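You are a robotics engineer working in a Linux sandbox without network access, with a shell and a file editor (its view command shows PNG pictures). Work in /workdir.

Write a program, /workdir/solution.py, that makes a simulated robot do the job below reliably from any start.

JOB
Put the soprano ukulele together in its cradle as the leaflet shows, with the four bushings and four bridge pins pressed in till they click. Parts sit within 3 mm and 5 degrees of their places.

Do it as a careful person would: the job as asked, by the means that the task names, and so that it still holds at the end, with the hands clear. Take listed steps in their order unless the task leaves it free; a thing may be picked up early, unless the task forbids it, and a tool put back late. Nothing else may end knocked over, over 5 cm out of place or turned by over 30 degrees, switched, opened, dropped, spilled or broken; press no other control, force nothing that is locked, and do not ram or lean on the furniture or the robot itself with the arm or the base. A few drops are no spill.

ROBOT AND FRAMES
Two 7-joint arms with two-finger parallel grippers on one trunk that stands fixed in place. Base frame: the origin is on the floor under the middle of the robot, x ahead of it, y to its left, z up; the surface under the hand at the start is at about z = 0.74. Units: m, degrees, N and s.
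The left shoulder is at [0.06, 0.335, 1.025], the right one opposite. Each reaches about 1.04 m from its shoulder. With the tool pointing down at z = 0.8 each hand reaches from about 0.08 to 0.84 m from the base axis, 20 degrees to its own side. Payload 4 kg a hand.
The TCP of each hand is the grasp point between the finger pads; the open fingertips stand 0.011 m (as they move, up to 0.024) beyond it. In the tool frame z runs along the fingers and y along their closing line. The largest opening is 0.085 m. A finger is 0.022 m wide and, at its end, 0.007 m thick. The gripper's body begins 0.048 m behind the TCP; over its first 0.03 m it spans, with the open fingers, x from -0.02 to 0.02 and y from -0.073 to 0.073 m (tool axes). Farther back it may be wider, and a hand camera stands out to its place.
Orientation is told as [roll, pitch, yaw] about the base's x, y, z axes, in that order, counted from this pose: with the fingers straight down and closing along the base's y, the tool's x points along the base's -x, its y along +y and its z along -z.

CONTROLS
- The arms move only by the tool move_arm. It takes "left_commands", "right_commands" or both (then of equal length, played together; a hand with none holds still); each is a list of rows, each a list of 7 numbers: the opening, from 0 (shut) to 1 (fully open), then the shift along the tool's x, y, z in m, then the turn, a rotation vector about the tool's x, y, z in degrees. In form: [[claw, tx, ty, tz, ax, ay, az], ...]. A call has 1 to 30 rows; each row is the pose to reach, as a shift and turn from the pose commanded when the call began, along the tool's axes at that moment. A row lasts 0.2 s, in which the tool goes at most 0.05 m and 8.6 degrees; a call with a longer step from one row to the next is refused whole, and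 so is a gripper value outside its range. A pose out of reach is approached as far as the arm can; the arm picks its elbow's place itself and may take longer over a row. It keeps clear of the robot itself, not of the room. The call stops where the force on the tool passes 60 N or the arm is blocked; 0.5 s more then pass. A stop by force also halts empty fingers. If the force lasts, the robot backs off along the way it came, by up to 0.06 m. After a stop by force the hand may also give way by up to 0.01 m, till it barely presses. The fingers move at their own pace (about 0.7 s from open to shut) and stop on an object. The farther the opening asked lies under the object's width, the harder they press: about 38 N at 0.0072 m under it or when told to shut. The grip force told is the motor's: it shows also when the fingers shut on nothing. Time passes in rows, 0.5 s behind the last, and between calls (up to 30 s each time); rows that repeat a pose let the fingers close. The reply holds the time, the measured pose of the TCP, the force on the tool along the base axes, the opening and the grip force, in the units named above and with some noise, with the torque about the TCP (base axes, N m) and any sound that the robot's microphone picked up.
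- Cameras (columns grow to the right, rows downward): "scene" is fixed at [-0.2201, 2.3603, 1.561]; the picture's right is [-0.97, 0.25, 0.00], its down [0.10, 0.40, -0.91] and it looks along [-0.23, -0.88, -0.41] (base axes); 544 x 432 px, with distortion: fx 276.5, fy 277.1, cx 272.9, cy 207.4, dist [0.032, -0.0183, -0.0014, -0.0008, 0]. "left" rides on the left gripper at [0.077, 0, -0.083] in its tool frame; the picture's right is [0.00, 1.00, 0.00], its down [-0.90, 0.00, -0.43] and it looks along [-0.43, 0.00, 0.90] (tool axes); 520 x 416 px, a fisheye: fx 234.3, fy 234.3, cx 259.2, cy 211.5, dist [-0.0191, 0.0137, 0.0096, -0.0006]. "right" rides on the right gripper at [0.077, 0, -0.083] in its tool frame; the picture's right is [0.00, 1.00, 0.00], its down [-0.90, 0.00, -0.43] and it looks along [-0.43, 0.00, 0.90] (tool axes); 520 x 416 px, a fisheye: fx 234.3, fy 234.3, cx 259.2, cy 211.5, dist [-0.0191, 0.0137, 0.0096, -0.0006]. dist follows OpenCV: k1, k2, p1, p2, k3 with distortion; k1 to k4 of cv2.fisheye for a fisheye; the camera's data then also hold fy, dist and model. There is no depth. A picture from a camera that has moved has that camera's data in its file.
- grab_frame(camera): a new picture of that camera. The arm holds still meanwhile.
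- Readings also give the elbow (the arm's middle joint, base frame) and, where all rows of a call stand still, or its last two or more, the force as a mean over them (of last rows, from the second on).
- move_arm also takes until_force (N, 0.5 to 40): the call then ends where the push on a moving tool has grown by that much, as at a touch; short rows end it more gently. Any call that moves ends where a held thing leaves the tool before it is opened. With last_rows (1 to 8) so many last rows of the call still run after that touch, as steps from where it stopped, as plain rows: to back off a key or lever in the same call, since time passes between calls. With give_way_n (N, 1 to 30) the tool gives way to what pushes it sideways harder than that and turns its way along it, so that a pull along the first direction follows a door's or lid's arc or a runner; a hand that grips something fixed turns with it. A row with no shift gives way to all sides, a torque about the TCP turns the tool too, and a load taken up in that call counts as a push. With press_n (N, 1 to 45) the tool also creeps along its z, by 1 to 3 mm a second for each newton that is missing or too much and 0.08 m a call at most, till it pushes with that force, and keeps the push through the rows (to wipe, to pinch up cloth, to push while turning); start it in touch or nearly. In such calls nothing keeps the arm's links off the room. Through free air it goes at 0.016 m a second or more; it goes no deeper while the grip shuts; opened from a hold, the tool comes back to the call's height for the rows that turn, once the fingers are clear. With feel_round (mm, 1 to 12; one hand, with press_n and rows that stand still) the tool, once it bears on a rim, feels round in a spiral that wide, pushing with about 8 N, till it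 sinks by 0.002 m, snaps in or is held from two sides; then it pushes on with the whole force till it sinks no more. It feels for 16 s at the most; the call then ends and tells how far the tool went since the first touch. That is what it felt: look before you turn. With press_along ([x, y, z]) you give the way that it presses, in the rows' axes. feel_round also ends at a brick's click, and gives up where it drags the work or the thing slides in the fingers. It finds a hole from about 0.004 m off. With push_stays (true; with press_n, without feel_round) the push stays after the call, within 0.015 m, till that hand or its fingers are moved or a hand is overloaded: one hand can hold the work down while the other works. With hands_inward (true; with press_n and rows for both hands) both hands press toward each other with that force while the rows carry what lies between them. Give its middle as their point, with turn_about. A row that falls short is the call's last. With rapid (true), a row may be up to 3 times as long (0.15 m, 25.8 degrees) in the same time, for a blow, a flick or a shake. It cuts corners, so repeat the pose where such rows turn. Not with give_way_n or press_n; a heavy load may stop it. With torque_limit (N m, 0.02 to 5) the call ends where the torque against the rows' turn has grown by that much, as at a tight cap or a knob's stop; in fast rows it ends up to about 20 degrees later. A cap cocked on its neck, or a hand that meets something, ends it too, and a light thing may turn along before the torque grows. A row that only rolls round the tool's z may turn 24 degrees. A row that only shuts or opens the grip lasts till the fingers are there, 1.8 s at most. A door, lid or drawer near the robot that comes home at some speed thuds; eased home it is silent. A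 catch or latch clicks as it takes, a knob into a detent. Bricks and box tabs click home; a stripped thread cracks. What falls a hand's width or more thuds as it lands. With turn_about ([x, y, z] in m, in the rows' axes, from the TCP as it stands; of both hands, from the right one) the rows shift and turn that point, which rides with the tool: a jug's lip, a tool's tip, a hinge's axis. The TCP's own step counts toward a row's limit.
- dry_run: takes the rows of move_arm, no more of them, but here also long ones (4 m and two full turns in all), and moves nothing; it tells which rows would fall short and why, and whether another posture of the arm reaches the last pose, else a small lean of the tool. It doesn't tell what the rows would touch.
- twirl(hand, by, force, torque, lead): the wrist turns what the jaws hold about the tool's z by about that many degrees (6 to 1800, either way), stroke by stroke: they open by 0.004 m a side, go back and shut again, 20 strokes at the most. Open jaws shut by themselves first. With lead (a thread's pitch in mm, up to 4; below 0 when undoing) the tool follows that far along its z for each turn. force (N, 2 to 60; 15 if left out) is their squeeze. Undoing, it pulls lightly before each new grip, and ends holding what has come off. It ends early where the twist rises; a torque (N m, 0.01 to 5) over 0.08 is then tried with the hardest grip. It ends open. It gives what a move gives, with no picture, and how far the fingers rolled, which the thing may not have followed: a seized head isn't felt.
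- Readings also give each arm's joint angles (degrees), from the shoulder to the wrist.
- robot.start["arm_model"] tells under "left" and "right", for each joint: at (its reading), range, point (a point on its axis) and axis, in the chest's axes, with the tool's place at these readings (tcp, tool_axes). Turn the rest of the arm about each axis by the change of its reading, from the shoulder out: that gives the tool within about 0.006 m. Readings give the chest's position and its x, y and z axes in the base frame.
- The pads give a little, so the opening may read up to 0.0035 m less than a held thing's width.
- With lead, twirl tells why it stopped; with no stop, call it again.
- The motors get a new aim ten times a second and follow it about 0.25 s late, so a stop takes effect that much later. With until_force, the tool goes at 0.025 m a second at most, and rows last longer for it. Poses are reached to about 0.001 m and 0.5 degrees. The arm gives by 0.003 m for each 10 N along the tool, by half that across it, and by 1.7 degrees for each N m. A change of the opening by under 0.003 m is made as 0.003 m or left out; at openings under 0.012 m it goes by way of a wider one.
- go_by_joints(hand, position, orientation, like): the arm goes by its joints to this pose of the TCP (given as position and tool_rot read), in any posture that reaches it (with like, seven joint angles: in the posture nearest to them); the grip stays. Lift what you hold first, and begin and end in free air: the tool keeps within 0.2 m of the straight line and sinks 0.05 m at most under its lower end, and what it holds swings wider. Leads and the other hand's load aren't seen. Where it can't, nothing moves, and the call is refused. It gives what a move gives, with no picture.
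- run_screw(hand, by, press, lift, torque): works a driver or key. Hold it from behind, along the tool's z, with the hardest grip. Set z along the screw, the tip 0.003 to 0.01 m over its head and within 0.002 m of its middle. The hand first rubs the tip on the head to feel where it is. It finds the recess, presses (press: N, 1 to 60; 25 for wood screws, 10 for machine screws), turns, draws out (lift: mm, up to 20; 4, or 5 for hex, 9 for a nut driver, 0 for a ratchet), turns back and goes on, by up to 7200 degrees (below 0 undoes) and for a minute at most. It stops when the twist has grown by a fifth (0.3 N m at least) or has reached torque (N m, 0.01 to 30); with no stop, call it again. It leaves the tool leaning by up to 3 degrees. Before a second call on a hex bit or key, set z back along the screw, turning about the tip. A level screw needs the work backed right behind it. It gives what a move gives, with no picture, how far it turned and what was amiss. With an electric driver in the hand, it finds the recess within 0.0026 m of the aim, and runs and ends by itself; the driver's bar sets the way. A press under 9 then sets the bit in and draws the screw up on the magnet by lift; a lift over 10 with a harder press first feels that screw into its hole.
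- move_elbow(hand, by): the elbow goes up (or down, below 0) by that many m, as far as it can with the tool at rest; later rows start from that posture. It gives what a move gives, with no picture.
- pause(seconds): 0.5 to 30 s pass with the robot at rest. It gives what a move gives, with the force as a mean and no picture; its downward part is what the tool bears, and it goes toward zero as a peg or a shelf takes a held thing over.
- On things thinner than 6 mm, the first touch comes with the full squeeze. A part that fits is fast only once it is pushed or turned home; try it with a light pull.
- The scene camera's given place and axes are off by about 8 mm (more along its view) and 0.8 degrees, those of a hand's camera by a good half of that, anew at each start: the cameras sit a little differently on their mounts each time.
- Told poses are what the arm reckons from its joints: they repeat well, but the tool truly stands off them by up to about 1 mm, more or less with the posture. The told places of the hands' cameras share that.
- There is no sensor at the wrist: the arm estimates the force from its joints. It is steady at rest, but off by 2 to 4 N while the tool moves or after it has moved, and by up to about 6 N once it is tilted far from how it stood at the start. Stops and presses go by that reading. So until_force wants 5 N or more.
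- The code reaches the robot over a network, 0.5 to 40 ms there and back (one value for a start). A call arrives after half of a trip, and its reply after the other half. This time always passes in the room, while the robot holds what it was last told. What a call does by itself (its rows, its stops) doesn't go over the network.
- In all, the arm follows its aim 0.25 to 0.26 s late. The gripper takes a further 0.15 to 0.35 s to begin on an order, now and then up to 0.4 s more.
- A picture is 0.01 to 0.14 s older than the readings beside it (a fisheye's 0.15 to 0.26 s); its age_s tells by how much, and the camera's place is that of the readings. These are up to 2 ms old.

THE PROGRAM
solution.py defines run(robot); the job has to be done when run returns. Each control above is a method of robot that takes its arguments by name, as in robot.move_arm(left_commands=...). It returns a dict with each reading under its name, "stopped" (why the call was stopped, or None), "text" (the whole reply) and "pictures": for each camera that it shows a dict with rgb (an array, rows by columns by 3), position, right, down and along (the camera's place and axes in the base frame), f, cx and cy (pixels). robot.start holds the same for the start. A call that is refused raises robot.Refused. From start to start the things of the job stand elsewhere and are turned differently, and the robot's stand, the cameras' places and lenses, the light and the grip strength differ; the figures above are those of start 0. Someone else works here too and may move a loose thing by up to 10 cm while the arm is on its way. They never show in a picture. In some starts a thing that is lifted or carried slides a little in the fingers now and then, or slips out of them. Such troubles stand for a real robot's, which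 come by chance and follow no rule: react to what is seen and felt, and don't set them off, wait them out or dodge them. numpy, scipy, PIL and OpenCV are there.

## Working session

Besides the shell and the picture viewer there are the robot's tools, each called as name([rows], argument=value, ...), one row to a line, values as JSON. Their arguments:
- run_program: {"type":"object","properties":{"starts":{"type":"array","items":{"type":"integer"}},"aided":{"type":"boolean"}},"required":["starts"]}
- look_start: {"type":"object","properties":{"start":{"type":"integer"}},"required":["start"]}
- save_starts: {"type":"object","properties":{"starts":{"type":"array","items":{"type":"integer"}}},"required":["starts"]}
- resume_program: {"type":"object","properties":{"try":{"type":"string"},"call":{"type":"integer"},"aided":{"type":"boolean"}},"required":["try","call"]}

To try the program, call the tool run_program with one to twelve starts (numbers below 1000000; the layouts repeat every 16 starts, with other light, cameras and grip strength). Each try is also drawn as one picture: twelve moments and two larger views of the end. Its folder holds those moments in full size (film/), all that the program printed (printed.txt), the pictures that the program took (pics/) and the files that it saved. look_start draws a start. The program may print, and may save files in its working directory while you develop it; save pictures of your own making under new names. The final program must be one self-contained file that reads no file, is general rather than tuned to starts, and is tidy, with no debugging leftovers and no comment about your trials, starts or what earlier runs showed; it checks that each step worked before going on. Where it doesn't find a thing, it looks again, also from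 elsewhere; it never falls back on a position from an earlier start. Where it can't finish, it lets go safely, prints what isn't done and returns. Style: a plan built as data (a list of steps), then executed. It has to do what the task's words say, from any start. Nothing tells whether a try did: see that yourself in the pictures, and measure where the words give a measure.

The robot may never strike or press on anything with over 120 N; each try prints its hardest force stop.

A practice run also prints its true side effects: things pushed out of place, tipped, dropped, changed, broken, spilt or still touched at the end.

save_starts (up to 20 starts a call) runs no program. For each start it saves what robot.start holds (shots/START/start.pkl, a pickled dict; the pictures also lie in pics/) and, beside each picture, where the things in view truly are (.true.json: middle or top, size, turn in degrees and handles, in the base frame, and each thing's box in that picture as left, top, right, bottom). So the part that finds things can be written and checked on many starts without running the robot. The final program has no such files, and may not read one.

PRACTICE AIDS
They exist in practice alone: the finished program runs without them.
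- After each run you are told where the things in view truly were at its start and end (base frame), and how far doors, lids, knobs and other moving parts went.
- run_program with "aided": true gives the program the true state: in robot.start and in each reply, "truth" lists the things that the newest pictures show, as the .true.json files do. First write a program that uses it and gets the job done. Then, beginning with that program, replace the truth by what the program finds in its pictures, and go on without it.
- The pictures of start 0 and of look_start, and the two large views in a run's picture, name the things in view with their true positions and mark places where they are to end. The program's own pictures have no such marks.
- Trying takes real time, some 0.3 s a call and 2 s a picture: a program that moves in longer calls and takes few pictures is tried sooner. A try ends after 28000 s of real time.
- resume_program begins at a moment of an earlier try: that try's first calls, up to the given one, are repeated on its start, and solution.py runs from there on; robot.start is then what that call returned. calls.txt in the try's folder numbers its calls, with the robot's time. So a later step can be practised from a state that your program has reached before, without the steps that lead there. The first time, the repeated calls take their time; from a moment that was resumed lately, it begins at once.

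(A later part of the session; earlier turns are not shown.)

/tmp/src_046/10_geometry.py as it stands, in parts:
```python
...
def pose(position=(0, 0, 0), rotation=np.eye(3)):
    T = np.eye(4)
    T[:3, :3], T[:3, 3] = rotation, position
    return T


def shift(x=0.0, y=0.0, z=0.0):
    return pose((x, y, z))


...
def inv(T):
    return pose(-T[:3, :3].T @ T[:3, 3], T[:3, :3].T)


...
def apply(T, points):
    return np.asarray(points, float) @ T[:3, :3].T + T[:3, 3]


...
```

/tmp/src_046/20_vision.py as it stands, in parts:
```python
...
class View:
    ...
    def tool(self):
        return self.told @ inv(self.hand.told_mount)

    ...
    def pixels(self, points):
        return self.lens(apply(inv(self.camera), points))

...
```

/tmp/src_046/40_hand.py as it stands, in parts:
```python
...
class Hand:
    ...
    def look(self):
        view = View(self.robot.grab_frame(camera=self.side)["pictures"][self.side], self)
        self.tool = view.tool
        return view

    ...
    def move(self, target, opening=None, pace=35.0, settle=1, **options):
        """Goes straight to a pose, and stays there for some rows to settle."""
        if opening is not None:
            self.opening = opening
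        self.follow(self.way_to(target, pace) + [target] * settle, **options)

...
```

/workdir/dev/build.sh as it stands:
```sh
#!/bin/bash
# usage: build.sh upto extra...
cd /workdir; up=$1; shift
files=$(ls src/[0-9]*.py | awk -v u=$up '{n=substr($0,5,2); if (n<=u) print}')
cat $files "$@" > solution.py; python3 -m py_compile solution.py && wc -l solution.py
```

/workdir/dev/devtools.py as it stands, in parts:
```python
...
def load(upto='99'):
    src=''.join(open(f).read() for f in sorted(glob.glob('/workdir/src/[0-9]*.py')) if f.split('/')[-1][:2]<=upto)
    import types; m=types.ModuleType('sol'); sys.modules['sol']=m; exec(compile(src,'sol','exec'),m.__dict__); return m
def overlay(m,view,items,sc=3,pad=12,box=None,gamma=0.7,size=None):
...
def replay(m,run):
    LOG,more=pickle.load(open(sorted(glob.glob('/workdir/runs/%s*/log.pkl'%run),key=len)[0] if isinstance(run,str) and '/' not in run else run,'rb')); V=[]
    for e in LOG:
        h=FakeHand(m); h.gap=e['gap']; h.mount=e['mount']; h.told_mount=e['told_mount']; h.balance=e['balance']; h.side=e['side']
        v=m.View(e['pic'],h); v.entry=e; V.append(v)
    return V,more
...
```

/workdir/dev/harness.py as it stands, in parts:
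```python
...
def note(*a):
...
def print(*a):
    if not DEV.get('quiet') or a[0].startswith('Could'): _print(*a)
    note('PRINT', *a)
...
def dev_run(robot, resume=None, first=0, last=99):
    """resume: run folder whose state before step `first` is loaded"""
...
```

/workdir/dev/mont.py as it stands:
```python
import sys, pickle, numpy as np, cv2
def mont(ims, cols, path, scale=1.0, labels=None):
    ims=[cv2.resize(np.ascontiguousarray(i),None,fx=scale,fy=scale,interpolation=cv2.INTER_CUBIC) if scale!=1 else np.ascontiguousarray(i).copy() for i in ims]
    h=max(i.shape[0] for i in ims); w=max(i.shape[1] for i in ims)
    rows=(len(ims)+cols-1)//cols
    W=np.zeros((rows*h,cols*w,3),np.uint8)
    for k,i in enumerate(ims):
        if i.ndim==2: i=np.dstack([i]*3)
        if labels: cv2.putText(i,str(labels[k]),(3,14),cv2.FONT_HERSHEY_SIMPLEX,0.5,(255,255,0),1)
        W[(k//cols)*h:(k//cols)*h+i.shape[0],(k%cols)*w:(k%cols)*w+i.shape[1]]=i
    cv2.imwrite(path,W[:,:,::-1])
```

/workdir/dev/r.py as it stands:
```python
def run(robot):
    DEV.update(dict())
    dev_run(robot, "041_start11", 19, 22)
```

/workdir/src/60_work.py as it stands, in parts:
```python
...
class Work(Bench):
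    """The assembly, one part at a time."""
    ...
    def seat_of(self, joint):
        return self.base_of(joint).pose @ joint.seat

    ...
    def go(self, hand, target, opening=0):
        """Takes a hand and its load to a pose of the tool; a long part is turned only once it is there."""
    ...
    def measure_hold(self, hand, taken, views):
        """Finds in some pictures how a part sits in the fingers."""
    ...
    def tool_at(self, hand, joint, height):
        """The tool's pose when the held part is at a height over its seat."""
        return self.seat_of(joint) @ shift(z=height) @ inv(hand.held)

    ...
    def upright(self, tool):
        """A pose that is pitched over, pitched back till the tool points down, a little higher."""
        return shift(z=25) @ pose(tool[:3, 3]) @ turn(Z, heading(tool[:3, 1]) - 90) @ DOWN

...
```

```bash
cd /workdir; python3 dev/dig.py 047_start96 16,17,18,19 34 | cut -c1-130; python3 dev/dig.py 047_start97 16,17,18,19 30 | cut -c1-130
```

```text
## 047_start96 130
  ==== step 16 fit pin 1
  B pin [79 263 -53] yaw 136 sure 0.61 truth ((81, 262, -51), (249, 83)) #789
  3250 grip 7.2 -0.2 True [90.1 274.5 -29.3 -0 -0 -134.0]
  !  DROPPED.
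  S [pin [22 179 -52] yaw -33 sure 0.49] truth ((22, 177, -51), (57, 90)) #791
  B pin [-50 315 -66] yaw 41 sure 0.58 truth ((-49, 314, -64), (-73, 83)) #792
  3272 grip 7.2 -0.1 False [-50.2 315.2 -42.3 0 -0 131.1]
  B pin [-50 331 -66] yaw 41 sure 0.54 truth ((-49, 330, -64), (-74, 83)) #793
  3288 grip 7.2 0.3 True [-40.1 318.9 -42.3 -0.0 0.0 130.9]
  RECOVERED pin 1
  !  DROPPED.
  S [pin [77 143 -53] yaw -113 sure 0.27] truth ((76, 143, -51), (162, 84)) #795
  B pin [-123 202 -66] yaw 93 sure 0.53 truth ((-123, 201, -64), (207, 83)) #798
  3316 grip 7.2 0.2 False [-123.2 201.7 -42.3 -0 -0 -176.9]
  B pin [-150 200 -66] yaw 94 sure 0.60 truth ((-150, 199, -64), (207, 83)) #799
  3332 grip 6.7 -0.3 True [-134.6 200.6 -42.2 0 -0 -176.5]
  RECOVERED pin 1
  ==== step 17 fit pin 2
  B pin [-117 283 -66] yaw 43 sure 0.57 truth ((-116, 282, -64), (156, 83)) #805
  3371 grip 6.7 -0.0 False [-120.1 286.5 -42.3 -0 -0 -46.7]
  B pin [-148 288 -66] yaw 43 sure 0.56 truth ((-147, 286, -64), (156, 83)) #806
  3387 grip 7.2 -0.5 True [-137.2 275.9 -42.2 -0.0 0.0 132.5]
  ==== step 18 fit pin 3
  B pin [22 178 -53] yaw -32 sure 0.57 truth ((22, 177, -51), (57, 90)) #812
  3430 grip 3.6 0.3 False [24.1 187.3 -29.4 -0 -0 -92.4]
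  B pin [19 327 -65] yaw -3 sure 0.58 truth ((20, 325, -64), (88, 90)) #813
  3446 grip 6.7 -0.3 True [18.4 311.3 -42.3 0.0 -0.0 86.4]
  ==== step 19 fit pin 4
  B pin [76 143 -53] yaw -115 sure 0.40 truth ((76, 143, -51), (162, 84)) #819
  3489 grip 0.0 -0.7 False [93.1 145.0 -29.0 -0 -0 -145.0]
  !  the fingers closed on nothing.
  S [pin [68 146 -52] yaw -140 sure 0.35] truth ((68, 145, -51), (132, 90)) #821
  B pin [68 146 -52] yaw -140 sure 0.35 truth ((68, 145, -51), (132, 90)) #823
  !  there is no room for the fingers beside
## 047_start97 171
  ==== step 16 fit pin 1
  B pin [-131 279 -65] yaw 29 sure 0.48 truth ((-134, 225, -66), (168, 90)) #944
  !  it is not where it was seen.
  S [pin [-127 215 -65] yaw 89 sure 0.40] truth ((-125, 217, -66), (200, 83)) #946
  B pin [-127 215 -66] yaw 87 sure 0.32 truth ((-125, 217, -66), (200, 83)) #949
  4173 grip 0.0 0.4 False [-142.6 207.1 -43.6 0 -0 57.3]
  !  the fingers closed on nothing.
  S [pin [-153 242 -65] yaw 143 sure 0.52] truth ((-152, 244, -66), (233, 90)) #951
  B pin [-153 242 -66] yaw 143 sure 0.56 truth ((-152, 244, -66), (233, 90)) #952
  4192 grip 6.8 -0.6 False [-150.0 245.8 -43.6 -0 -0 -127.0]
  B pin [-174 277 -66] yaw 143 sure 0.57 truth ((-172, 278, -66), (209, 83)) #953
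  4208 grip 6.8 0.2 True [-164.0 288.9 -43.6 0.0 0.0 -127.5]
  !  DROPPED.
  S [pin [-11 185 -52] yaw -101 sure 0.51] truth ((-10, 186, -52), (-14, 90)) #955
  B pin [10 277 -53] yaw -38 sure 0.56 truth ((11, 277, -53), (75, 83)) #956
  4230 grip 6.8 -0.6 False [13.0 280.3 -30.6 0 -0 51.9]
  B pin [6 338 -66] yaw -40 sure 0.52 truth ((7, 338, -66), (74, 83)) #957
  4246 grip 7.1 -0.3 True [-3.6 325.5 -43.5 -0 0.0 50.3]
  RECOVERED pin 1
  !  DROPPED.
  S [pin [30 191 -52] yaw -175 sure 0.67] truth ((31, 191, -53), (119, 83)) #959
  B pin [30 190 -53] yaw -175 sure 0.68 truth ((31, 191, -53), (119, 83)) #960
  4269 grip 6.8 -0.2 True [28.4 205.9 -30.6 0.0 0.0 -85.3]
  RECOVERED pin 1
  ==== step 17 fit pin 2
  B pin [-21 274 -53] yaw 54 sure 0.68 truth ((-20, 275, -53), (168, 83)) #966
  4310 grip 3.7 -0.5 False [-32.1 281.8 -30.8 0 -0 143.9 ]
  B pin [-20 332 -66] yaw 54 sure 0.40 truth ((-18, 333, -66), (144, 90)) #967
  4326 grip 6.8 -0.2 True [-6.8 323.2 -43.7 0.0 -0.0 143.7]
  ==== step 18 fit pin 3
```

```bash
cd /workdir; python3 dev/dig.py 047_start103 16,17,18,19 44 | cut -c1-130; python3 dev/dig.py 047_start105 15 22 | cut -c1-130;  python3 dev/dig.py 047_start107 14 18 | cut -c1-130
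```

```text
## 047_start103 275
  ==== step 16 fit pin 1
  B pin [56 282 -52] yaw 91 sure 0.48 truth ((57, 282, -52), (206, 83)) #354
  1646 grip 7.1 -0.2 True [71.4 281.9 -31.8 0.0 0 -179.3]
  !  DROPPED.
  S [pin [-15 175 -53] yaw 154 sure 0.54] truth ((-14, 175, -52), (242, 84)) #356
  B pin [-143 164 -65] yaw 111 sure 0.53 truth ((-141, 163, -65), (225, 83)) #357
  1668 grip 7.1 0.5 True [-127.9 169.6 -44.8 0.0 0 -159.3]
  RECOVERED pin 1
  !  DROPPED.
  S [pin [-5 167 -53] yaw -72 sure 0.38] truth ((-3, 167, -52), (11, 90)) #359
  B pin [-22 339 -65] yaw -4 sure 0.57 truth ((-21, 338, -65), (242, 83)) #362
  1696 grip 7.1 -0.5 True [-23.7 322.9 -44.8 -0 0 85.5]
  RECOVERED pin 1
  !  it is not in its place.
  S [pin [60 29 -52] yaw -66 sure 0.43] truth ((27, 92, 8), (238, 119)) #371
  B pin [-21 299 -65] yaw 79 sure 0.42 truth ((-20, 298, -65), (169, 90)) #374
  1773 grip 0.0 0.1 False [-32 309.5 -44.8 0 -0 109.1]
  !  the fingers closed on nothing.
  S [pin [-18 297 -66] yaw 86 sure 0.63] truth ((-16, 296, -65), (176, 90)) #376
  B pin [-15 184 -52] yaw 87 sure 0.50 truth ((-14, 185, -52), (175, 90)) #377
  1790 drag 0.9 [-1.9 -1 4.1] [-24.9 1.3 0 ] [-7.4 183.6 -23.3 0 -0 86.8]
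  !  it had to be drawn out of a corner.
  S [pin [-15 185 -53] yaw 87 sure 0.67] truth ((-14, 185, -52), (175, 90)) #379
  B pin [-17 297 -65] yaw 86 sure 0.50 truth ((-16, 296, -65), (176, 90)) #380
  1809 grip 0.0 -0.0 False [-6.8 306.8 -44.9 0 -0 70.7]
  !  the fingers closed on nothing.
  S [pin [-18 304 -65] yaw 69 sure 0.57] truth ((-16, 303, -65), (161, 84)) #382
  B pin [-17 304 -65] yaw 70 sure 0.56 truth ((-16, 303, -65), (161, 84)) #383
  1828 grip 3.6 -0.6 False [-29.3 312.4 -44.9 -0 -0 -50.4]
  B pin [-19 327 -65] yaw 39 sure 0.45 truth ((-18, 326, -65), (130, 90)) #384
  1844 grip 7.1 -0.2 True [-9.0 314.9 -44.6 0.0 -0.0 129.0]
  ==== step 17 fit pin 2
  B pin [-15 185 -52] yaw 85 sure 0.43 truth ((-14, 185, -52), (175, 90)) #390
  1893 drag 0.6 [-1.5 -1.8 4.3] [-24.9 1.9 0 ] [-6.7 192.8 -23.2 0 -0 85.4]
  !  it had to be drawn out of a corner.
  S [pin [-15 185 -52] yaw 86 sure 0.63] truth ((-14, 185, -52), (175, 90)) #392
  B pin [-5 166 -52] yaw 102 sure 0.59 truth ((-3, 167, -52), (11, 90)) #393
  1912 drag -4.1 [0.4 -1.4 2.1] [18.5 16.7 0 ] [0.2 181.2 -23.6 -10.6 8.6 101.7]
  !  it had to be drawn out of a corner.
  S [pin [-8 171 -52] yaw 89 sure 0.56] truth ((-7, 171, -52), (-1, 90)) #395
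  B pin [-19 186 -52] yaw 79 sure 0.36 truth ((-18, 186, -52), (162, 84)) #396
  1930 drag 1.5 [-1.5 -0.3 4.7] [-24.9 -1.8 0 ] [-14.9 193.1 -23.4 0 -0 109.2 ]
  !  it had to be drawn out of a corner.
  S [pin [-19 186 -52] yaw 80 sure 0.64] truth ((-18, 186, -52), (162, 84)) #398
## 047_start105 97
  ==== step 15 fit the s
  1731 grip 3.2 0.1 True [-22.9 198.0 -16.6 -0.0 0 179.9]
  !  DROPPED.
  S [saddle1 [-23 182 -54] yaw 173 sure 0.80] truth {(-24, 183, -53): (170, 90)} #396
  B saddle1 [-23 182 -53] yaw 173 sure 0.80 truth ((-24, 183, -53), (170, 90)) #398
  1756 grip 54.0 0.6 True [-22.3 189.8 -33.3 0.0 -0.2 -97.3]
  > stopped in row 23 (left hand): the held thing left the tool; the com
  !  it slipped out of the fingers.
  S [saddle1 [11 183 -54] yaw 33 sure 0.82] truth {(10, 184, -53): (117, 90)} #400
  B saddle1 [11 183 -53] yaw 33 sure 0.82 truth ((10, 184, -53), (117, 90)) #402
  1777 grip 10.0 -0.5 False [31.5 196.5 -26.8 -31.9 -9.4 -144.1]
  B saddle1 [20 348 -66] yaw 32 sure 0.82 truth ((19, 348, -66), (38, 90)) #404
  1795 grip 0.0 5.6 True [24.0 341.6 -46 -0.3 0.2 122.4]
  !  the fingers closed on nothing.
  S [] truth {} #406
  STOCK [saddle1 [-48 15 2] yaw 90 sure 0.10] truth {} #412
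  !  it is not where it was seen.
  S [saddle [-13 -131 12] yaw -0 sure 0.21] truth {} #415
  !  it is not where it was seen.
  S [] truth {} #420
  STOCK [saddle1 [-48 9 2] yaw 90 sure 0.11] truth {} #426
  !  it is not where it was seen.
## 047_start107 114
  ==== step 14 fit the b
  515 grip 26.0 -0.3 True [137.4 237.1 -20.4 0.5 -0.0 -179.9]
  !  DROPPED.
  S [bridge1 [-39 218 -42] yaw 0 sure 0.30] truth {(77, 173, -39): (-1, 20)} #89
  B bridge1 [-39 218 -42] yaw 0 sure 0.30 truth ((77, 173, -39), (-1, 20)) #92
  !  it is not where it was seen.
  S [] truth {(77, 173, -39): (-1, 20)} #94
  STOCK [bridge [77 176 -51] yaw -9 sure 0.26] truth {(77, 173, -39): (-1, 20)} #100
  B bridge [78 172 -50] yaw -3 sure 0.26 truth ((77, 173, -39), (-1, 20)) #102
  !  it is not where it was seen.
  S [bridge [78 174 -50] yaw -7 sure 0.24] truth {(77, 173, -39): (-1, 20)} #104
  B bridge [78 172 -50] yaw -3 sure 0.24 truth ((77, 173, -39), (-1, 20)) #108
  !  it is not where it was seen.
  S [bridge1 [-36 218 -42] yaw 0 sure 0.28] truth {(77, 173, -39): (-1, 20)} #110
  B bridge1 [-36 218 -42] yaw 0 sure 0.28 truth ((77, 173, -39), (-1, 20)) #113
  !  it is not where it was seen.
  S [] truth {(77, 173, -39): (-1, 20)} #115
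  STOCK [bridge1 [69 -22 -42] yaw -95 sure 0.19] truth {(77, 173, -39): (-1, 20)} #121
```

```bash
cd /workdir; cat > dev/e.py <<'E'
def _line_up(self, hand, joint, taken):
    base = self.tool_at(hand, joint, joint.entry + 10); seat = self.seat_of(joint); x0 = joint.seat[0, 3]
    self.go(hand, self.upright(base)); spots = [base @ shift(0, y, z) for y, z in ((30, -82), (-30, -76))]
    spots += [pose(self.board[:3, :3] @ (x - x0, y - 112, z)) @ base for x, y, z in ((14, 92, 3), (-14, 88, 3), (42, 115, 3), (-42, 115, 3), (0, 100, 18), (0, 112, 25))]
    V = []
    for s in spots:
        hand.move(s, settle=3); V.append(hand.look())
    H = []
    for vs in ([V[0], V[1]], [V[2], V[3]], [V[4], V[5]], [V[6], V[7]], V[0:1], V[1:2], V[2:3], V[3:4], V[6:7], V[7:8]):
        self.measure_hold(hand, taken, vs); H.append(apply(hand.held, (0, 0, -20)))
    note('HOLDS', ' '.join(str((h - H[0]).round(1)) for h in H[1:]))
    hand.held = taken
    return _old(self, hand, joint, taken)
_old = Work.line_up; Work.line_up = _line_up
def run(robot):
    dev_run(robot, RUN, 16, 19)
RUN = '047_start104'
E
dev/build.sh 90 dev/harness.py dev/e.py; for r in 047_start104 041_start2 041_start13; do python3 -c "import pickle;print(pickle.load(open('runs/$r/state_16.pkl','rb'))['call'])"; done
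```

```text
2240 solution.py
1002
540
453
```

```bash
cd /workdir; sed -i "s/^RUN = .*/RUN = '041_start13'/" dev/e.py; dev/build.sh 90 dev/harness.py dev/e.py
```

```text
2240 solution.py
```

resume_program(try="041_start13", call=453, aided=true)

```text
start 13: the program ran to its end; ended at 1408 s after 498 calls; force stops 0; side effects: none; picture: runs/048_start13/film.png
truly, at the start (base frame, m): ukulele neck middle [0.778, -0.225, 0.779], turned -90.0 degrees; fretboard middle [0.785, 0.071, 0.765], turned -90.0 degrees; bone nut middle [0.775, -0.415, 0.766], turned -90.0 degrees; bridge middle [0.77, 0.25, 0.765], turned -90.0 degrees; bone saddle middle [0.61, 0.21, 0.766], turned -90.0 degrees; bridge pin middle [0.559, 0.307, 0.743], turned 84.0 degrees; bridge pin middle [0.556, 0.247, 0.756], turned 176.0 degrees; bridge pin middle [0.511, 0.179, 0.743], turned 128.0 degrees; tuner bushing middle [0.58, -0.38, 0.764], turned -90.0 degrees; tuner bushing middle [0.61, -0.425, 0.764], turned -90.0 degrees; tuner bushing middle [0.64, -0.38, 0.764], turned -90.0 degrees; tuner bushing middle [0.67, -0.425, 0.764], turned -90.0 degrees; soprano ukulele body middle [0.633, 0.055, 0.784], turned -90.0 degrees; ukulele workboard middle [0.685, -0.08, 0.767], turned -90.0 degrees
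truly, at the end (base frame, m): ukulele neck middle [0.634, -0.19, 0.794], turned -90.0 degrees; fretboard middle [0.634, -0.128, 0.81], turned -90.0 degrees; bone nut middle [0.634, -0.237, 0.81], turned -90.0 degrees; bridge middle [0.633, 0.119, 0.812], turned -90.0 degrees; bone saddle middle [0.632, 0.112, 0.816], turned -90.0 degrees; bridge pin middle [0.613, 0.124, 0.812], turned 131.0 degrees; bridge pin middle [0.626, 0.124, 0.812], turned -161.0 degrees; bridge pin middle [0.639, 0.124, 0.812], turned -179.0 degrees; bridge pin middle [0.652, 0.124, 0.812], turned 78.0 degrees; tuner bushing middle [0.651, -0.269, 0.808], turned -90.0 degrees; tuner bushing middle [0.619, -0.27, 0.808], turned -89.0 degrees; tuner bushing middle [0.651, -0.304, 0.808], turned -90.0 degrees; tuner bushing middle [0.619, -0.305, 0.808], turned -90.0 degrees; soprano ukulele body middle [0.633, 0.056, 0.784], turned -90.0 degrees; ukulele workboard middle [0.685, -0.08, 0.767], turned -90.0 degrees; ukulele leaflet middle [0.952, -0.044, 0.873], turned -91.0 degrees
truly, parts that move: care kit box inner wall turns from 90 (shut) to 0 (open) degrees: 0 at the start, 0 to 0 on the way, 0 at the end; care kit box front wall turns from 90 (shut) to 0 (open) degrees: -0 at the start, -0 to -0 on the way, -0 at the end; care kit box right front ear turns from 90 (shut) to 0 (open) degrees: -0 at the start, -0 to -0 on the way, -0 at the end; care kit box right side turns from 90 (shut) to 0 (open) degrees: 0 at the start, 0 to 0 on the way, 0 at the end
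The pin: it slipped out of the fingers.
The pin: the fingers closed on nothing.
The pin: the fingers closed on nothing.
The pin: the fingers closed on nothing.
The pin: the fingers closed on nothing.
The pin: it slipped out of the fingers.
The pin: it had to be drawn out of a corner.
The pin: it slipped out of the fingers.
The pin: something is in the way of the fingers.
The pin: it had to be drawn out of a corner.
```

```bash
cd /workdir; grep -E "HOLDS|lowered|PRINT" runs/048*/notes.txt | cut -c1-200; grep " hold " runs/048*/notes.txt | head -10 | cut -c1-120; cat > dev/t.py <<'E'
from devtools import *
m=load(); V,more=replay(m,'048'); k=[i for i,v in enumerate(V) if any(f[0]=='hold' for f in v.entry.get('fits',[]))][0]
ims=[]
for v in V[k-7:k+1]:
    T=V[k].entry['fits'][0][2]; H=m.inv(V[k].tool)@T; q=v.pixels(m.apply(v.tool@H,(0,0,-8))).astype(int)
    ims.append(overlay(m,v,[],size=390,box=(q[0]-50,q[1]-50,q[0]+50,q[1]+50)))
mont(ims,4,'/workdir/v/a.png')
E
python3 dev/t.py
```

```text
 482  637.1 HOLDS [ 0.   2.  -0.5] [0.  0.2 1.3] [ 0.7  2.7 -6.2] [ 0.1  0.  -0.1] [-0.1 -0.   0. ] [ 0.5  1.9 -6.3] [0.  0.2 1.3] [0.  0.2 1.3] [ 0.3  1.1 -5.2]
 494  650.4 lowered 0 0.80 0 6.82 [-0.9  3.7 10.3] [ 6.82 -0.1  -0.29  0.14  0.24  0.01]
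 525  698.8 PRINT The pin: it slipped out of the fingers.
 543  736.8 PRINT The pin: the fingers closed on nothing.
 561  767.6 PRINT The pin: the fingers closed on nothing.
 621  858.2 HOLDS [0.1 2.7 0. ] [0.3 2.1 2.9] [ 0.8  2.3 -4.9] [ 0.   0.1 -0.1] [-0.  -0.   0.1] [0.1 1.9 0.5] [ 0.1  2.5 -0.4] [0.8 2.3 5.3] [ 0.6  2.1 -4.6]
 633  871.7 lowered 0 0.80 0 8.59 [-1.7  3.9 10. ] [ 8.58  0.34  0.66  0.   -0.33  0.23]
 660  921.9 PRINT The pin: the fingers closed on nothing.
 678  956.2 PRINT The pin: the fingers closed on nothing.
 697  984.2 PRINT The pin: it slipped out of the fingers.
 750 1064.7 HOLDS [0.1 3.1 0.2] [-0.4  2.2  3.1] [-0.7  3.  -2.8] [ 0.1  0.1 -0.1] [-0.1  0.   0.1] [-0.5  0.3  2.9] [-0.5  0.3  2.9] [-0.5  0.3  2.9] [-0.6  2.1 -3.4]
 765 1080.5 lowered 0 0.80 0 6.76 [-1.8  4.2 11.2] [ 6.76 -0.12  0.25 -0.22 -0.11  0.14]
 792 1131.5 PRINT The pin: it had to be drawn out of a corner.
 834 1201.7 PRINT The pin: it slipped out of the fingers.
 849 1229.1 PRINT The pin: something is in the way of the fingers.
 869 1275.1 PRINT The pin: it had to be drawn out of a corner.
 922 1367.1 HOLDS [0.1 2.6 3.9] [0.1 3.2 3. ] [0.2 2.  3.8] [-0.   0.2  0.1] [ 0.  -0.1  0. ] [0.1 1.9 1.6] [0.2 1.9 1.7] [0.  1.9 1.8] [-0.1  2.3 -1.4]
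 935 1382.6 lowered 0 0.80 0 6.53 [-2.3  3.  12.2] [ 6.46 -0.04  1.17  0.03  0.16 -0.18]
 482  637.1 hold pin [ 0.08 -0.16 -0.    0.   -3.65  0.06] [0.47 0.56] #8
 482  637.1 hold pin [ 0.08  0.28 -0.01 -0.19 -5.1  -4.38] [0.44 0.47] #8
 482  637.1 hold pin [ 0.08 -0.02  0.   -0.01 -5.08 -0.19] [0.2  0.21] #8
 482  637.1 hold pin [  0.1    0.39  -0.03  -0.68 -21.41  -6.14] [0.26 0.3 ] #8
 482  637.1 hold pin [ 0.15 -0.1   0.    0.01 -3.89  0.16] [0.47] #8
 482  637.1 hold pin [ 0.01 -0.11 -0.    0.01 -3.51  0.22] [0.57] #8
 482  637.1 hold pin [ -0.05   0.35  -0.03  -0.25 -21.67  -3.84] [0.31] #8
 482  637.1 hold pin [ 0.14 -0.07  0.   -0.   -4.8  -0.01] [0.19] #8
 482  637.1 hold pin [ 0.08 -0.06  0.   -0.   -5.3  -0.  ] [0.22] #8
 482  637.1 hold pin [  0.02   0.12  -0.01  -0.2  -18.46  -2.2 ] [0.34] #8
```

View /workdir/v/a.png

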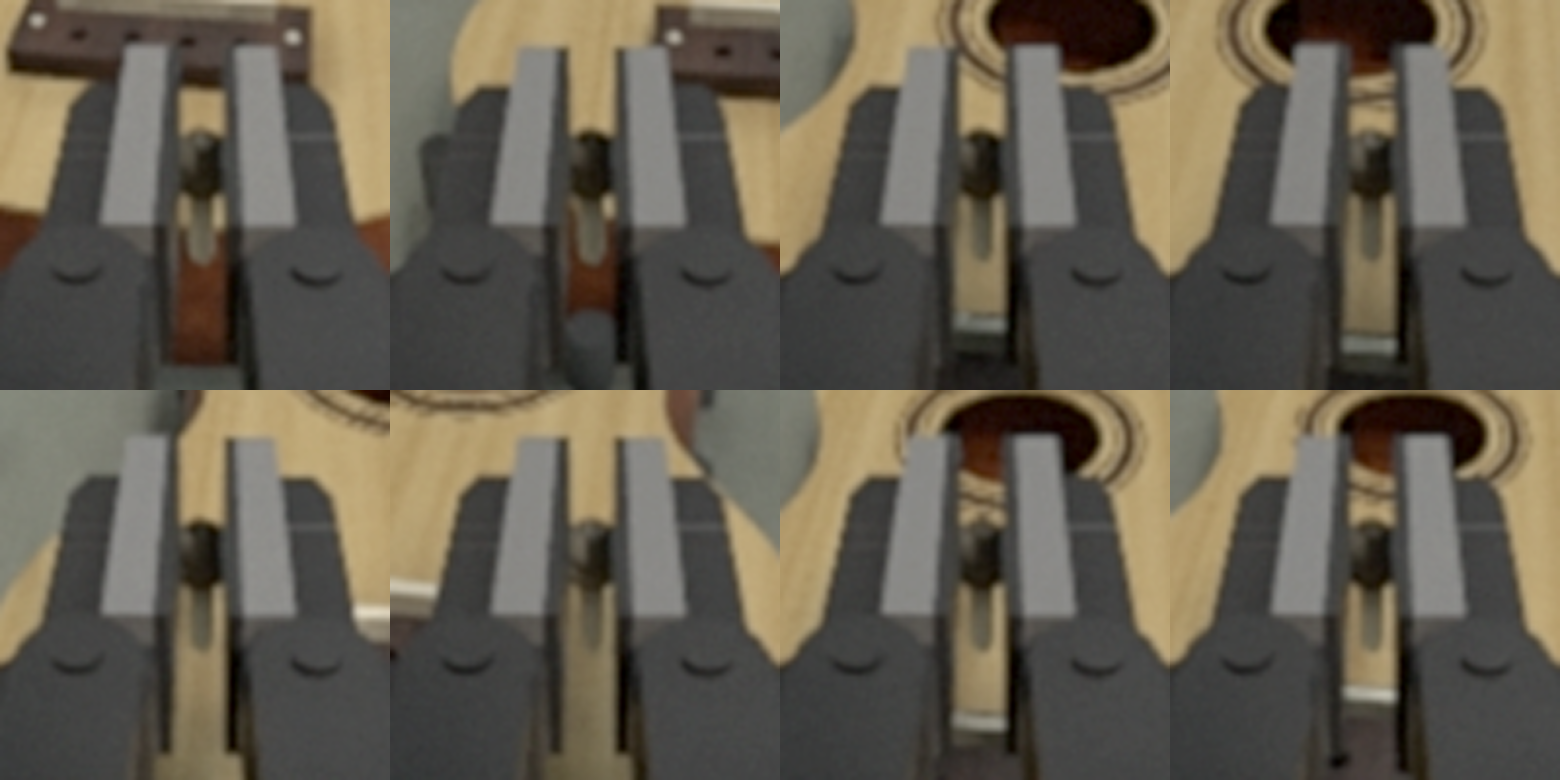

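```bash
cd /workdir; python3 dev/dig.py 048 17,18,19 70 | cut -c1-130; python3 dev/dig.py 041_start13 17,18,19 70 | cut -c1-130
```

```text
## 048_start13 59
  ==== step 17 fit pin 2
  B pin [-121 171 -65] yaw -29 sure 0.42 truth ((-121, 168, -64), (218, 83)) #14
  519 grip 6.8 -0.5 True [-128.5 156.8 -41.7 -0 0.0 60.5]
  > stopped in row 5 (left hand): the held thing left the tool; the comm
  !  it slipped out of the fingers.
  S [pin [29 211 -51] yaw -178 sure 0.71] truth ((29, 210, -51), (92, 90)) #17
  B pin [-74 236 -52] yaw 84 sure 0.69 truth ((-75, 235, -51), (-30, 83)) #18
  543 grip 0.0 3.3 False [-87.0 232.6 -28.8 -0 -0 -141.1]
  !  the fingers closed on nothing.
  S [pin [-72 233 -51] yaw 77 sure 0.58] truth ((-73, 232, -51), (-12, 84)) #20
  B pin [-72 297 -65] yaw -97 sure 0.49 truth ((-72, 296, -64), (174, 90)) #21
  561 grip 0.0 -0.0 False [-80.4 309.0 -41.8 0 -0 98.3 ]
  !  the fingers closed on nothing.
  S [pin [-71 294 -65] yaw -88 sure 0.31] truth ((-71, 293, -64), (175, 83)) #23
  B pin [29 211 -52] yaw -177 sure 0.70 truth ((29, 210, -51), (92, 90)) #26
  586 grip 6.8 0.3 False [28.9 210.7 -28.8 -0 -0 -87.5]
  B pin [110 178 -52] yaw -177 sure 0.64 truth ((109, 178, -51), (93, 90)) #27
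  602 grip 7.2 0.2 True [108.8 194.1 -28.8 -0.0 -0.0 -87.4]
  ==== step 18 fit pin 3
  B pin [-72 233 -52] yaw 76 sure 0.65 truth ((-72, 232, -51), (-12, 84)) #41
  660 grip 0.0 0.2 False [-65.8 220.4 -28.7 -0 -0 -88.9]
  !  the fingers closed on nothing.
  S [pin [-75 234 -51] yaw 95 sure 0.53] truth ((-76, 233, -51), (6, 84)) #43
  B pin [-76 234 -44] yaw 95 sure 0.59 truth ((-76, 233, -51), (6, 84)) #44
  678 grip 0.0 -0.0 True [-60.6 235.0 -19.7 -0.0 -0 -175.5]
  !  the fingers closed on nothing.
  S [pin [-76 234 -51] yaw 96 sure 0.45] truth ((-76, 233, -51), (6, 84)) #46
  B pin [-75 234 -52] yaw 95 sure 0.57 truth ((-76, 233, -51), (6, 84)) #47
  696 grip 2.9 1.5 False [-88.5 229.3 -28.9 0 -0 34.7 ]
  > stopped in row 3 (left hand): the held thing left the tool; the comm
  !  it slipped out of the fingers.
  S [pin [-74 232 -51] yaw 116 sure 0.67] truth ((-74, 231, -51), (28, 84)) #49
  B pin [-73 232 -52] yaw 117 sure 0.65 truth ((-74, 231, -51), (28, 84)) #50
  715 grip 3.6 -0.6 False [-85.3 224.4 -28.8 -0 -0 -138.4]
  B pin [-150 229 -65] yaw 130 sure 0.60 truth ((-149, 228, -64), (41, 90)) #51
  731 grip 7.2 0.2 True [-137.7 239.3 -41.8 -0.0 -0.0 -139.8]
  ==== step 19 fit pin 4
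  B pin [-72 294 -65] yaw -89 sure 0.47 truth ((-71, 293, -64), (175, 83)) #65
  791 drag 0.1 [-1.8 0.5 6.8] [-6.7 24.0 0 ] [-79.7 302.2 -36.1 -0 -0 -89.4]
  !  it had to be drawn out of a corner.
  S [pin [-76 302 -65] yaw -86 sure 0.39] truth ((-76, 301, -64), (183, 90)) #67
  B pin [-76 303 -65] yaw -88 sure 0.35 truth ((-76, 301, -64), (183, 90)) #70
  816 grip 10.0 -0.0 False [-87.8 309.0 -41.8 0 -0 122.2]
  B pin [-77 320 -65] yaw -101 sure 0.53 truth ((-77, 319, -64), (175, 84)) #71
  832 grip 6.8 -0.0 True [-92.0 323.3 -41.7 -0 -0.0 -11.1]
  > stopped in row 17 (left hand): the held thing left the tool; the com
  !  it slipped out of the fingers.
  S [pin [-33 172 -52] yaw 166 sure 0.45] truth ((-33, 171, -51), (-82, 83)) #73
  B pin [-34 171 -52] yaw 165 sure 0.56 truth ((-33, 171, -51), (-82, 83)) #74
  !  something is in the way of the fingers.
  S [pin [-33 172 -51] yaw 164 sure 0.48] truth ((-33, 171, -51), (-82, 83)) #76
  B pin [-33 172 -52] yaw 165 sure 0.47 truth ((-33, 171, -51), (-82, 83)) #77
  868 drag 4.1 [-0.6 -1.1 5.6] [24.1 6.3 0 ] [-33.2 189.7 -23.1 -0 -0 -75.4]
  !  it had to be drawn out of a corner.
  S [pin [-34 172 -51] yaw 164 sure 0.46] truth ((-33, 171, -51), (-82, 83)) #79
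  B pin [-33 173 -52] yaw 164 sure 0.28 truth ((-33, 171, -51), (-82, 83)) #80
  887 grip 6.8 0.4 False [-27.4 193.1 -28.9 -31.0 40.9 69.7 ]
  B pin [-155 170 -65] yaw 175 sure 0.56 truth ((-154, 168, -64), (266, 90)) #81
  903 grip 7.2 0.1 True [-153.5 185.4 -41.7 -0.0 -0.0 -95.1]
## 041_start13 13
  ==== step 17 fit pin 2
  B pin [-121 170 -65] yaw -29 sure 0.56 truth ((-121, 168, -64), (218, 83)) #80
  502 grip 6.8 0.5
  ==== step 18 fit pin 3
  B pin [-75 236 -52] yaw 84 sure 0.63 truth ((-75, 235, -51), (-30, 83)) #86
  543 grip 10.4 8.5
  B pin [-156 238 -65] yaw 97 sure 0.67 truth ((-155, 236, -64), (210, 83)) #87
  559 grip 7.2 0.1
  ==== step 19 fit pin 4
  B pin [-73 297 -65] yaw -97 sure 0.64 truth ((-72, 296, -64), (174, 90)) #93
  600 grip 24.8 -0.0
  B pin [-70 323 -65] yaw -96 sure 0.65 truth ((-70, 322, -64), (174, 90)) #94
  617 grip 6.8 -1.0
```

```bash
cd /workdir; ls; wc -l src/*; cat dev/go.sh; cat dev/build.sh; cat dev/harness.py
```

```text
__pycache__
cache
dev
pics
runs
shots
solution.py
src
src_bak1
start0
v
    90 src/10_geometry.py
   307 src/20_vision.py
   129 src/30_shapes.py
   208 src/33_kit.py
   226 src/35_search.py
   254 src/40_hand.py
   169 src/50_bench.py
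   621 src/60_work.py
    54 src/90_run.py
  2058 total
#!/bin/bash
# usage: go.sh [run first [last [DEV]]]
cd /workdir
if [ -z "$1" ]; then printf 'def run(robot):\n    dev_run(robot)\n' > dev/r.py
else R=$(ls -d runs/$1* | head -1); [ -d runs/$1 ] && R=runs/$1; R=$(basename $R)
printf 'def run(robot):\n    DEV.update(%s)\n    dev_run(robot, "%s", %d, %d)\n' "${4:-dict()}" $R $2 ${3:-99} > dev/r.py
python3 -c "import pickle;print('$R', 'call', pickle.load(open('runs/$R/state_%02d.pkl'%$2,'rb'))['call'])"; fi
dev/build.sh 90 dev/harness.py dev/r.py
#!/bin/bash
# usage: build.sh upto extra...
cd /workdir; up=$1; shift
files=$(ls src/[0-9]*.py | awk -v u=$up '{n=substr($0,5,2); if (n<=u) print}')
cat $files "$@" > solution.py; python3 -m py_compile solution.py && wc -l solution.py


# ---- dev harness
import pickle as _pk, time as _tm, traceback as _tb, sys as _sys, io as _io
np.set_printoptions(precision=2, suppress=True, linewidth=200)
LOG = []; DEV = {}; _NOTES = open('notes.txt', 'w'); _R = {}; _TRACE = open('trace.txt', 'w')
def _fmt(a):
    if isinstance(a, (float, np.floating)): return '%.2f' % a
    return str(a)
def note(*a):
    a = list(a)
    for i, x in enumerate(a):
        if isinstance(x, Fit):
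            G = a[i + 1]; axes = a[i + 2] if len(a) > i + 2 else G
            a = a[:i] + [as_six(inv(axes) @ x.pose @ inv(G) @ axes), x.scores, '#%d' % (len(LOG) - 1)]
            LOG[-1].setdefault('fits', []).append((a[0], a[1], x.pose, G)); break
    r = _R.get('r')
    _NOTES.write('%4d %6.1f ' % (r.n if r else 0, r.t if r else 0) + ' '.join(map(_fmt, a)) + '\n'); _NOTES.flush()
_print = print
def print(*a):
    if not DEV.get('quiet') or a[0].startswith('Could'): _print(*a)
    note('PRINT', *a)
def _logged_look(self):
    g = self.robot.grab_frame(camera=self.side)
    view = View(g['pictures'][self.side], self)
    self.tool = view.tool
    view.entry = dict(side=self.side, pic=g['pictures'][self.side], gap=self.gap, truth=g.get('truth'), mount=self.mount, told_mount=self.told_mount, balance=self.balance, t=self.reply.get('t'), n=len(LOG))
    LOG.append(view.entry)
    return view
Hand.look = _logged_look
def dump(**more):
    _pk.dump((LOG, more), open('log.pkl', 'wb'))
def truth(reply, name):
    return [(t['centre'], t['yaw'], t['tilt']) for t in reply.get('truth') or [] if name in t['name']]
class _Counting:
    """wraps the robot: counts calls, notes sounds and stops"""
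    def __init__(s, robot): s._r = robot; s.n = 0; s.t = 0; s.start = robot.start; s.Refused = robot.Refused; _R['r'] = s
    def __getattr__(s, k):
        f = getattr(s._r, k)
        def g(*a, **kw):
            r = f(*a, **kw); s.n += 1; s.t = r.get('t', s.t)
            ex = [l[:230] for l in r['text'].split('\n') if not l.startswith(('left_', 'right_', 'chest', 't:')) and 'joints allow' not in l and 'changed by as much' not in l and k != 'grab_frame']
            if ex: note('   >', *ex)
            side = 'left' if 'left_commands' in kw or kw.get('hand') == 'left' else 'right'
            if k != 'grab_frame':
                rows = kw.get(side + '_commands', [[0]])
                _TRACE.write('%4d %6.1f %s %s rows %d open %.1f %s | pos %s rot %s gap %.1f grip %.0f F %s elb %.0f j %s\n' % (s.n, s.t, k[:5], side[0], len(rows), rows[-1][0] * 85,
                    {a: b for a, b in kw.items() if a in ('until_force', 'press_n')} or '', np.array(r[side + '_position']) * 1000, np.array(r[side + '_tool_rot']),
                    r[side + '_finger_gap'] * 1000, r[side + '_grip_force'], np.array(r[side + '_ft_force']), r[side + '_elbow'][2] * 1000, np.round(r[side + '_joint angles']).astype(int))); _TRACE.flush()
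            return r
        return g
def _kinds(): return {k.name: k for k in KINDS + [BODIES]} | {k.name + str(k.forms.index(k)): k for k in TOPPLED}
def _kname(k): return k.name + (str(k.forms.index(k)) if k.righted else '')
def save_state(b, plan, name):
    P = lambda p: (_kname(p.kind), p.pose, p.fitted)
    d = dict(board=b.board, body=b.body.pose if b.body else None, parts=[P(p) for p in b.parts], call=_R['r'].n,
             joints={s[0]: b.parts.index(s[2].part) for s in plan if s[1] is Work.assemble and s[2].part in b.parts},
             hands={k: {a: v for a, v in h.__dict__.items() if a not in ('robot', 'reply', 'first_view', 'arm', 'load')} | {'arm': h.arm.__dict__} for k, h in b.hands.items()})
    _pk.dump(d, open('state_%s.pkl' % name, 'wb'))
def load_state(robot, plan, path):
    d = _pk.load(open(path, 'rb')); b = Work.__new__(Work); K = _kinds()
    b.board = d['board']; b.body = None if d['body'] is None else Part(BODIES, d['body'], True); b.doubts = []; b.views = []; b.done = []; b.failed = []
    b.parts = [Part(K[n], T, f) for n, T, f in d['parts']]; b.hands = {}; robot.n = d['call']
    for s in plan:
        if s[0] in d['joints']: s[2].part = b.parts[d['joints'][s[0]]]; b.done += [s[2]] * s[2].part.fitted
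    r = robot.pause(seconds=0.5)
    for k, hd in d['hands'].items():
        h = Hand.__new__(Hand); h.__dict__.update(hd); h.arm = Arm.__new__(Arm); h.arm.__dict__.update(hd['arm']); h.robot = robot; h.load = h.held = None; h.read(r); b.hands[k] = h
    return b
class _Dropped(BaseException): pass
_play = Hand.play
def _dropping_play(self, path, gain=0.4, **options):
    """dev only: opens the fingers after so many rows of a carry"""
    k = DEV.get('rows')
    if k is None or not self.load: return _play(self, path, gain, **options)
    if options: k = 0; path = [self.aim]
    if k >= len(path):
        DEV['rows'] -= len(path); return _play(self, path, gain, **options)
    k = min(k, 26); DEV['rows'] = None; path = (path + [path[-1]] * 4)[:k + 4]
    rows = [[(self.opening if i < k else min(self.gap + 12, 85)) / 85, *(as_six(inv(self.aim) @ T) * [0.001, 0.001, 0.001, 1, 1, 1]).tolist()] for i, T in enumerate(path)]
    self.read(self.robot.move_arm(**{self.side + '_commands': rows})); self.aim = self.tool; part = self.load; self.load = None; self.opening = self.gap
    raise _Dropped(self, part)
Hand.play = _dropping_play
_insert = Work.insert
def _flagged_insert(self, hand, joint):
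    todo = DEV.get('drop', {}).get(joint.name)
    if todo is not None and DEV.pop('pending', None): note('RECOVERED', joint.name)
    if todo and isinstance(todo[0], tuple):
        spot = apply(self.board, todo.pop(0)); T = pose(spot - apply(hand.tool @ hand.held, hand.load.kind.shape.middle)) @ hand.tool
        T = hand.in_reach(T, 712); R = self.relief(without=hand.load)
        while not R.leaves_room(shift(z=-4) @ T, hand.gap + 12) or R.gap(apply(T @ hand.held, hand.load.kind.shape.bulk)) < 4: T = shift(z=2) @ T
        self.go(hand, T); part = hand.load; hand.fingers(hand.gap + 12); raise _Dropped(hand, part)
    if todo:
        if joint.name in DEV.setdefault('origin', {}): self.go(hand, hand.in_reach(shift(z=15) @ DEV['origin'][joint.name] @ inv(hand.held), 705))
        else: DEV['origin'][joint.name] = hand.tool @ hand.held
        DEV['rows'] = todo.pop(0)
    try: return _insert(self, hand, joint)
    finally: DEV['rows'] = None
Work.insert = _flagged_insert
def _with_drops(action, work, *a):
    while True:
        try: return action(work, *a)
        except _Dropped as d:
            DEV['pending'] = True; work.recover(*d.args, Lost('DROPPED'))
def _truths(name, entries, board):
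    T = {}
    for e in entries:
        for t in e['truth'] or []:
            if t['name'].endswith(name): T[tuple(apply(inv(board), np.array(t['centre']) * 1000).round().astype(int).tolist())] = (round(t['yaw'] + 90), t['tilt'])
    return T
def _belief(w, p): return '%s %s yaw %.0f sure %.2f' % (_kname(p.kind), apply(inv(w.board), p.middle).round(), heading(p.pose[:, 0]), p.sureness)
_search = Work.search_near
def _noted_search(self, kind, point):
    n = len(self.parts); k = len(LOG); t0 = _tm.time(); _search(self, kind, point)
    note('SEARCH', [_belief(self, p) for p in self.parts[n:]], 'truth', _truths(kind.name, LOG[k:], self.board), '#%d' % (k + 1), 'views', len(LOG) - k, 'real %.0f' % (_tm.time() - t0))
Work.search_near = _noted_search
_locate = Work.locate
def _noted_locate(self, kind):
    n = len(self.parts); k = len(LOG)
    try: _locate(self, kind)
    finally:
        if len(LOG) > k: note('STOCK', [_belief(self, p) for p in self.parts[n:]], 'truth', _truths(kind.name, LOG[k:], self.board), '#%d' % (len(LOG) - 1))
Work.locate = _noted_locate
_examine = Work.examine
def _noted_examine(self, hand, part):
    try: return _examine(self, hand, part)
    finally:
        T = _truths(part.kind.name, LOG[-2:], self.board); c = apply(inv(self.board), part.middle)
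        if T and (part.sureness < 1 or part.kind.righted): note('BELIEF', _belief(self, part), 'truth', min(T.items(), key=lambda i: norm(np.array(i[0]) - c)), '#%d' % (len(LOG) - 1))
Work.examine = _noted_examine
def spoil(work, kind, turns, aside=True):
    """dev only: turns the next part of a kind over, by so many quarter turns, and forgets it"""
    hand = work.take_hand(kind.side); part = min(work.loose(kind), key=lambda p: work.awkwardness(hand, p))
    forms = kind.forms
    for k in range(turns):
        if len(forms) == 3: part.kind = replace(forms[2] if k == 0 else forms[1], righted=forms[1] if k == 0 else forms[2])
        else: part.kind = forms[0].toppled(forms[0].shape, 6, 180); part.kind.righted = forms[1]
        grip = work.choose_grip(hand, part); work.take(hand, part, grip); work.turn_over(hand)
    if aside:
        grip = work.choose_grip(hand, part); work.take(hand, part, grip); work.lay_aside(hand)
    work.parts.remove(part); work.search_near(kind, part.middle)
def rel(A, B): return as_six(inv(A) @ B)
def dev_run(robot, resume=None, first=0, last=99):
    """resume: run folder whose state before step `first` is loaded"""
    robot = _Counting(robot); plan = make_plan(); t0 = _tm.time()
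    work = load_state(robot, plan, '/workdir/runs/%s/state_%02d.pkl' % (resume, first)) if resume else Work(robot)
    try:
        for n, (what, action, *arguments) in enumerate(plan):
            if first <= n <= last and n not in DEV.get("skip", ()):
                if n >= 6: save_state(work, plan, '%02d' % n)
                note('==== step', n, what, 'real %.0f' % (_tm.time() - t0))
                if n in DEV.get('spoil', {}): spoil(work, arguments[0].kind, *DEV['spoil'][n])
                def traced(*a):
                    try: _with_drops(action, *a)
                    except Exception as e:
                        if not isinstance(e, Trouble): note(_tb.format_exc())
                        raise
                if not attempt(work, what, traced, *arguments) and (not (DEV.get('drop') or DEV.get('spoil')) or n in (7, 8, 14)): break
                if action is Work.take_stock: note([(p.kind.name, rel(work.board, p.pose)[:3].round().tolist(), round(p.sureness, 2)) for p in work.parts if p.sureness < 1])
        save_state(work, plan, '%02d' % (min(last, len(plan) - 1) + 1))
    except Exception:
        note(_tb.format_exc()); _print('step', n, _tb.format_exc()[-120:])
    finally:
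        dump(body=work.board)
    return work, plan
```

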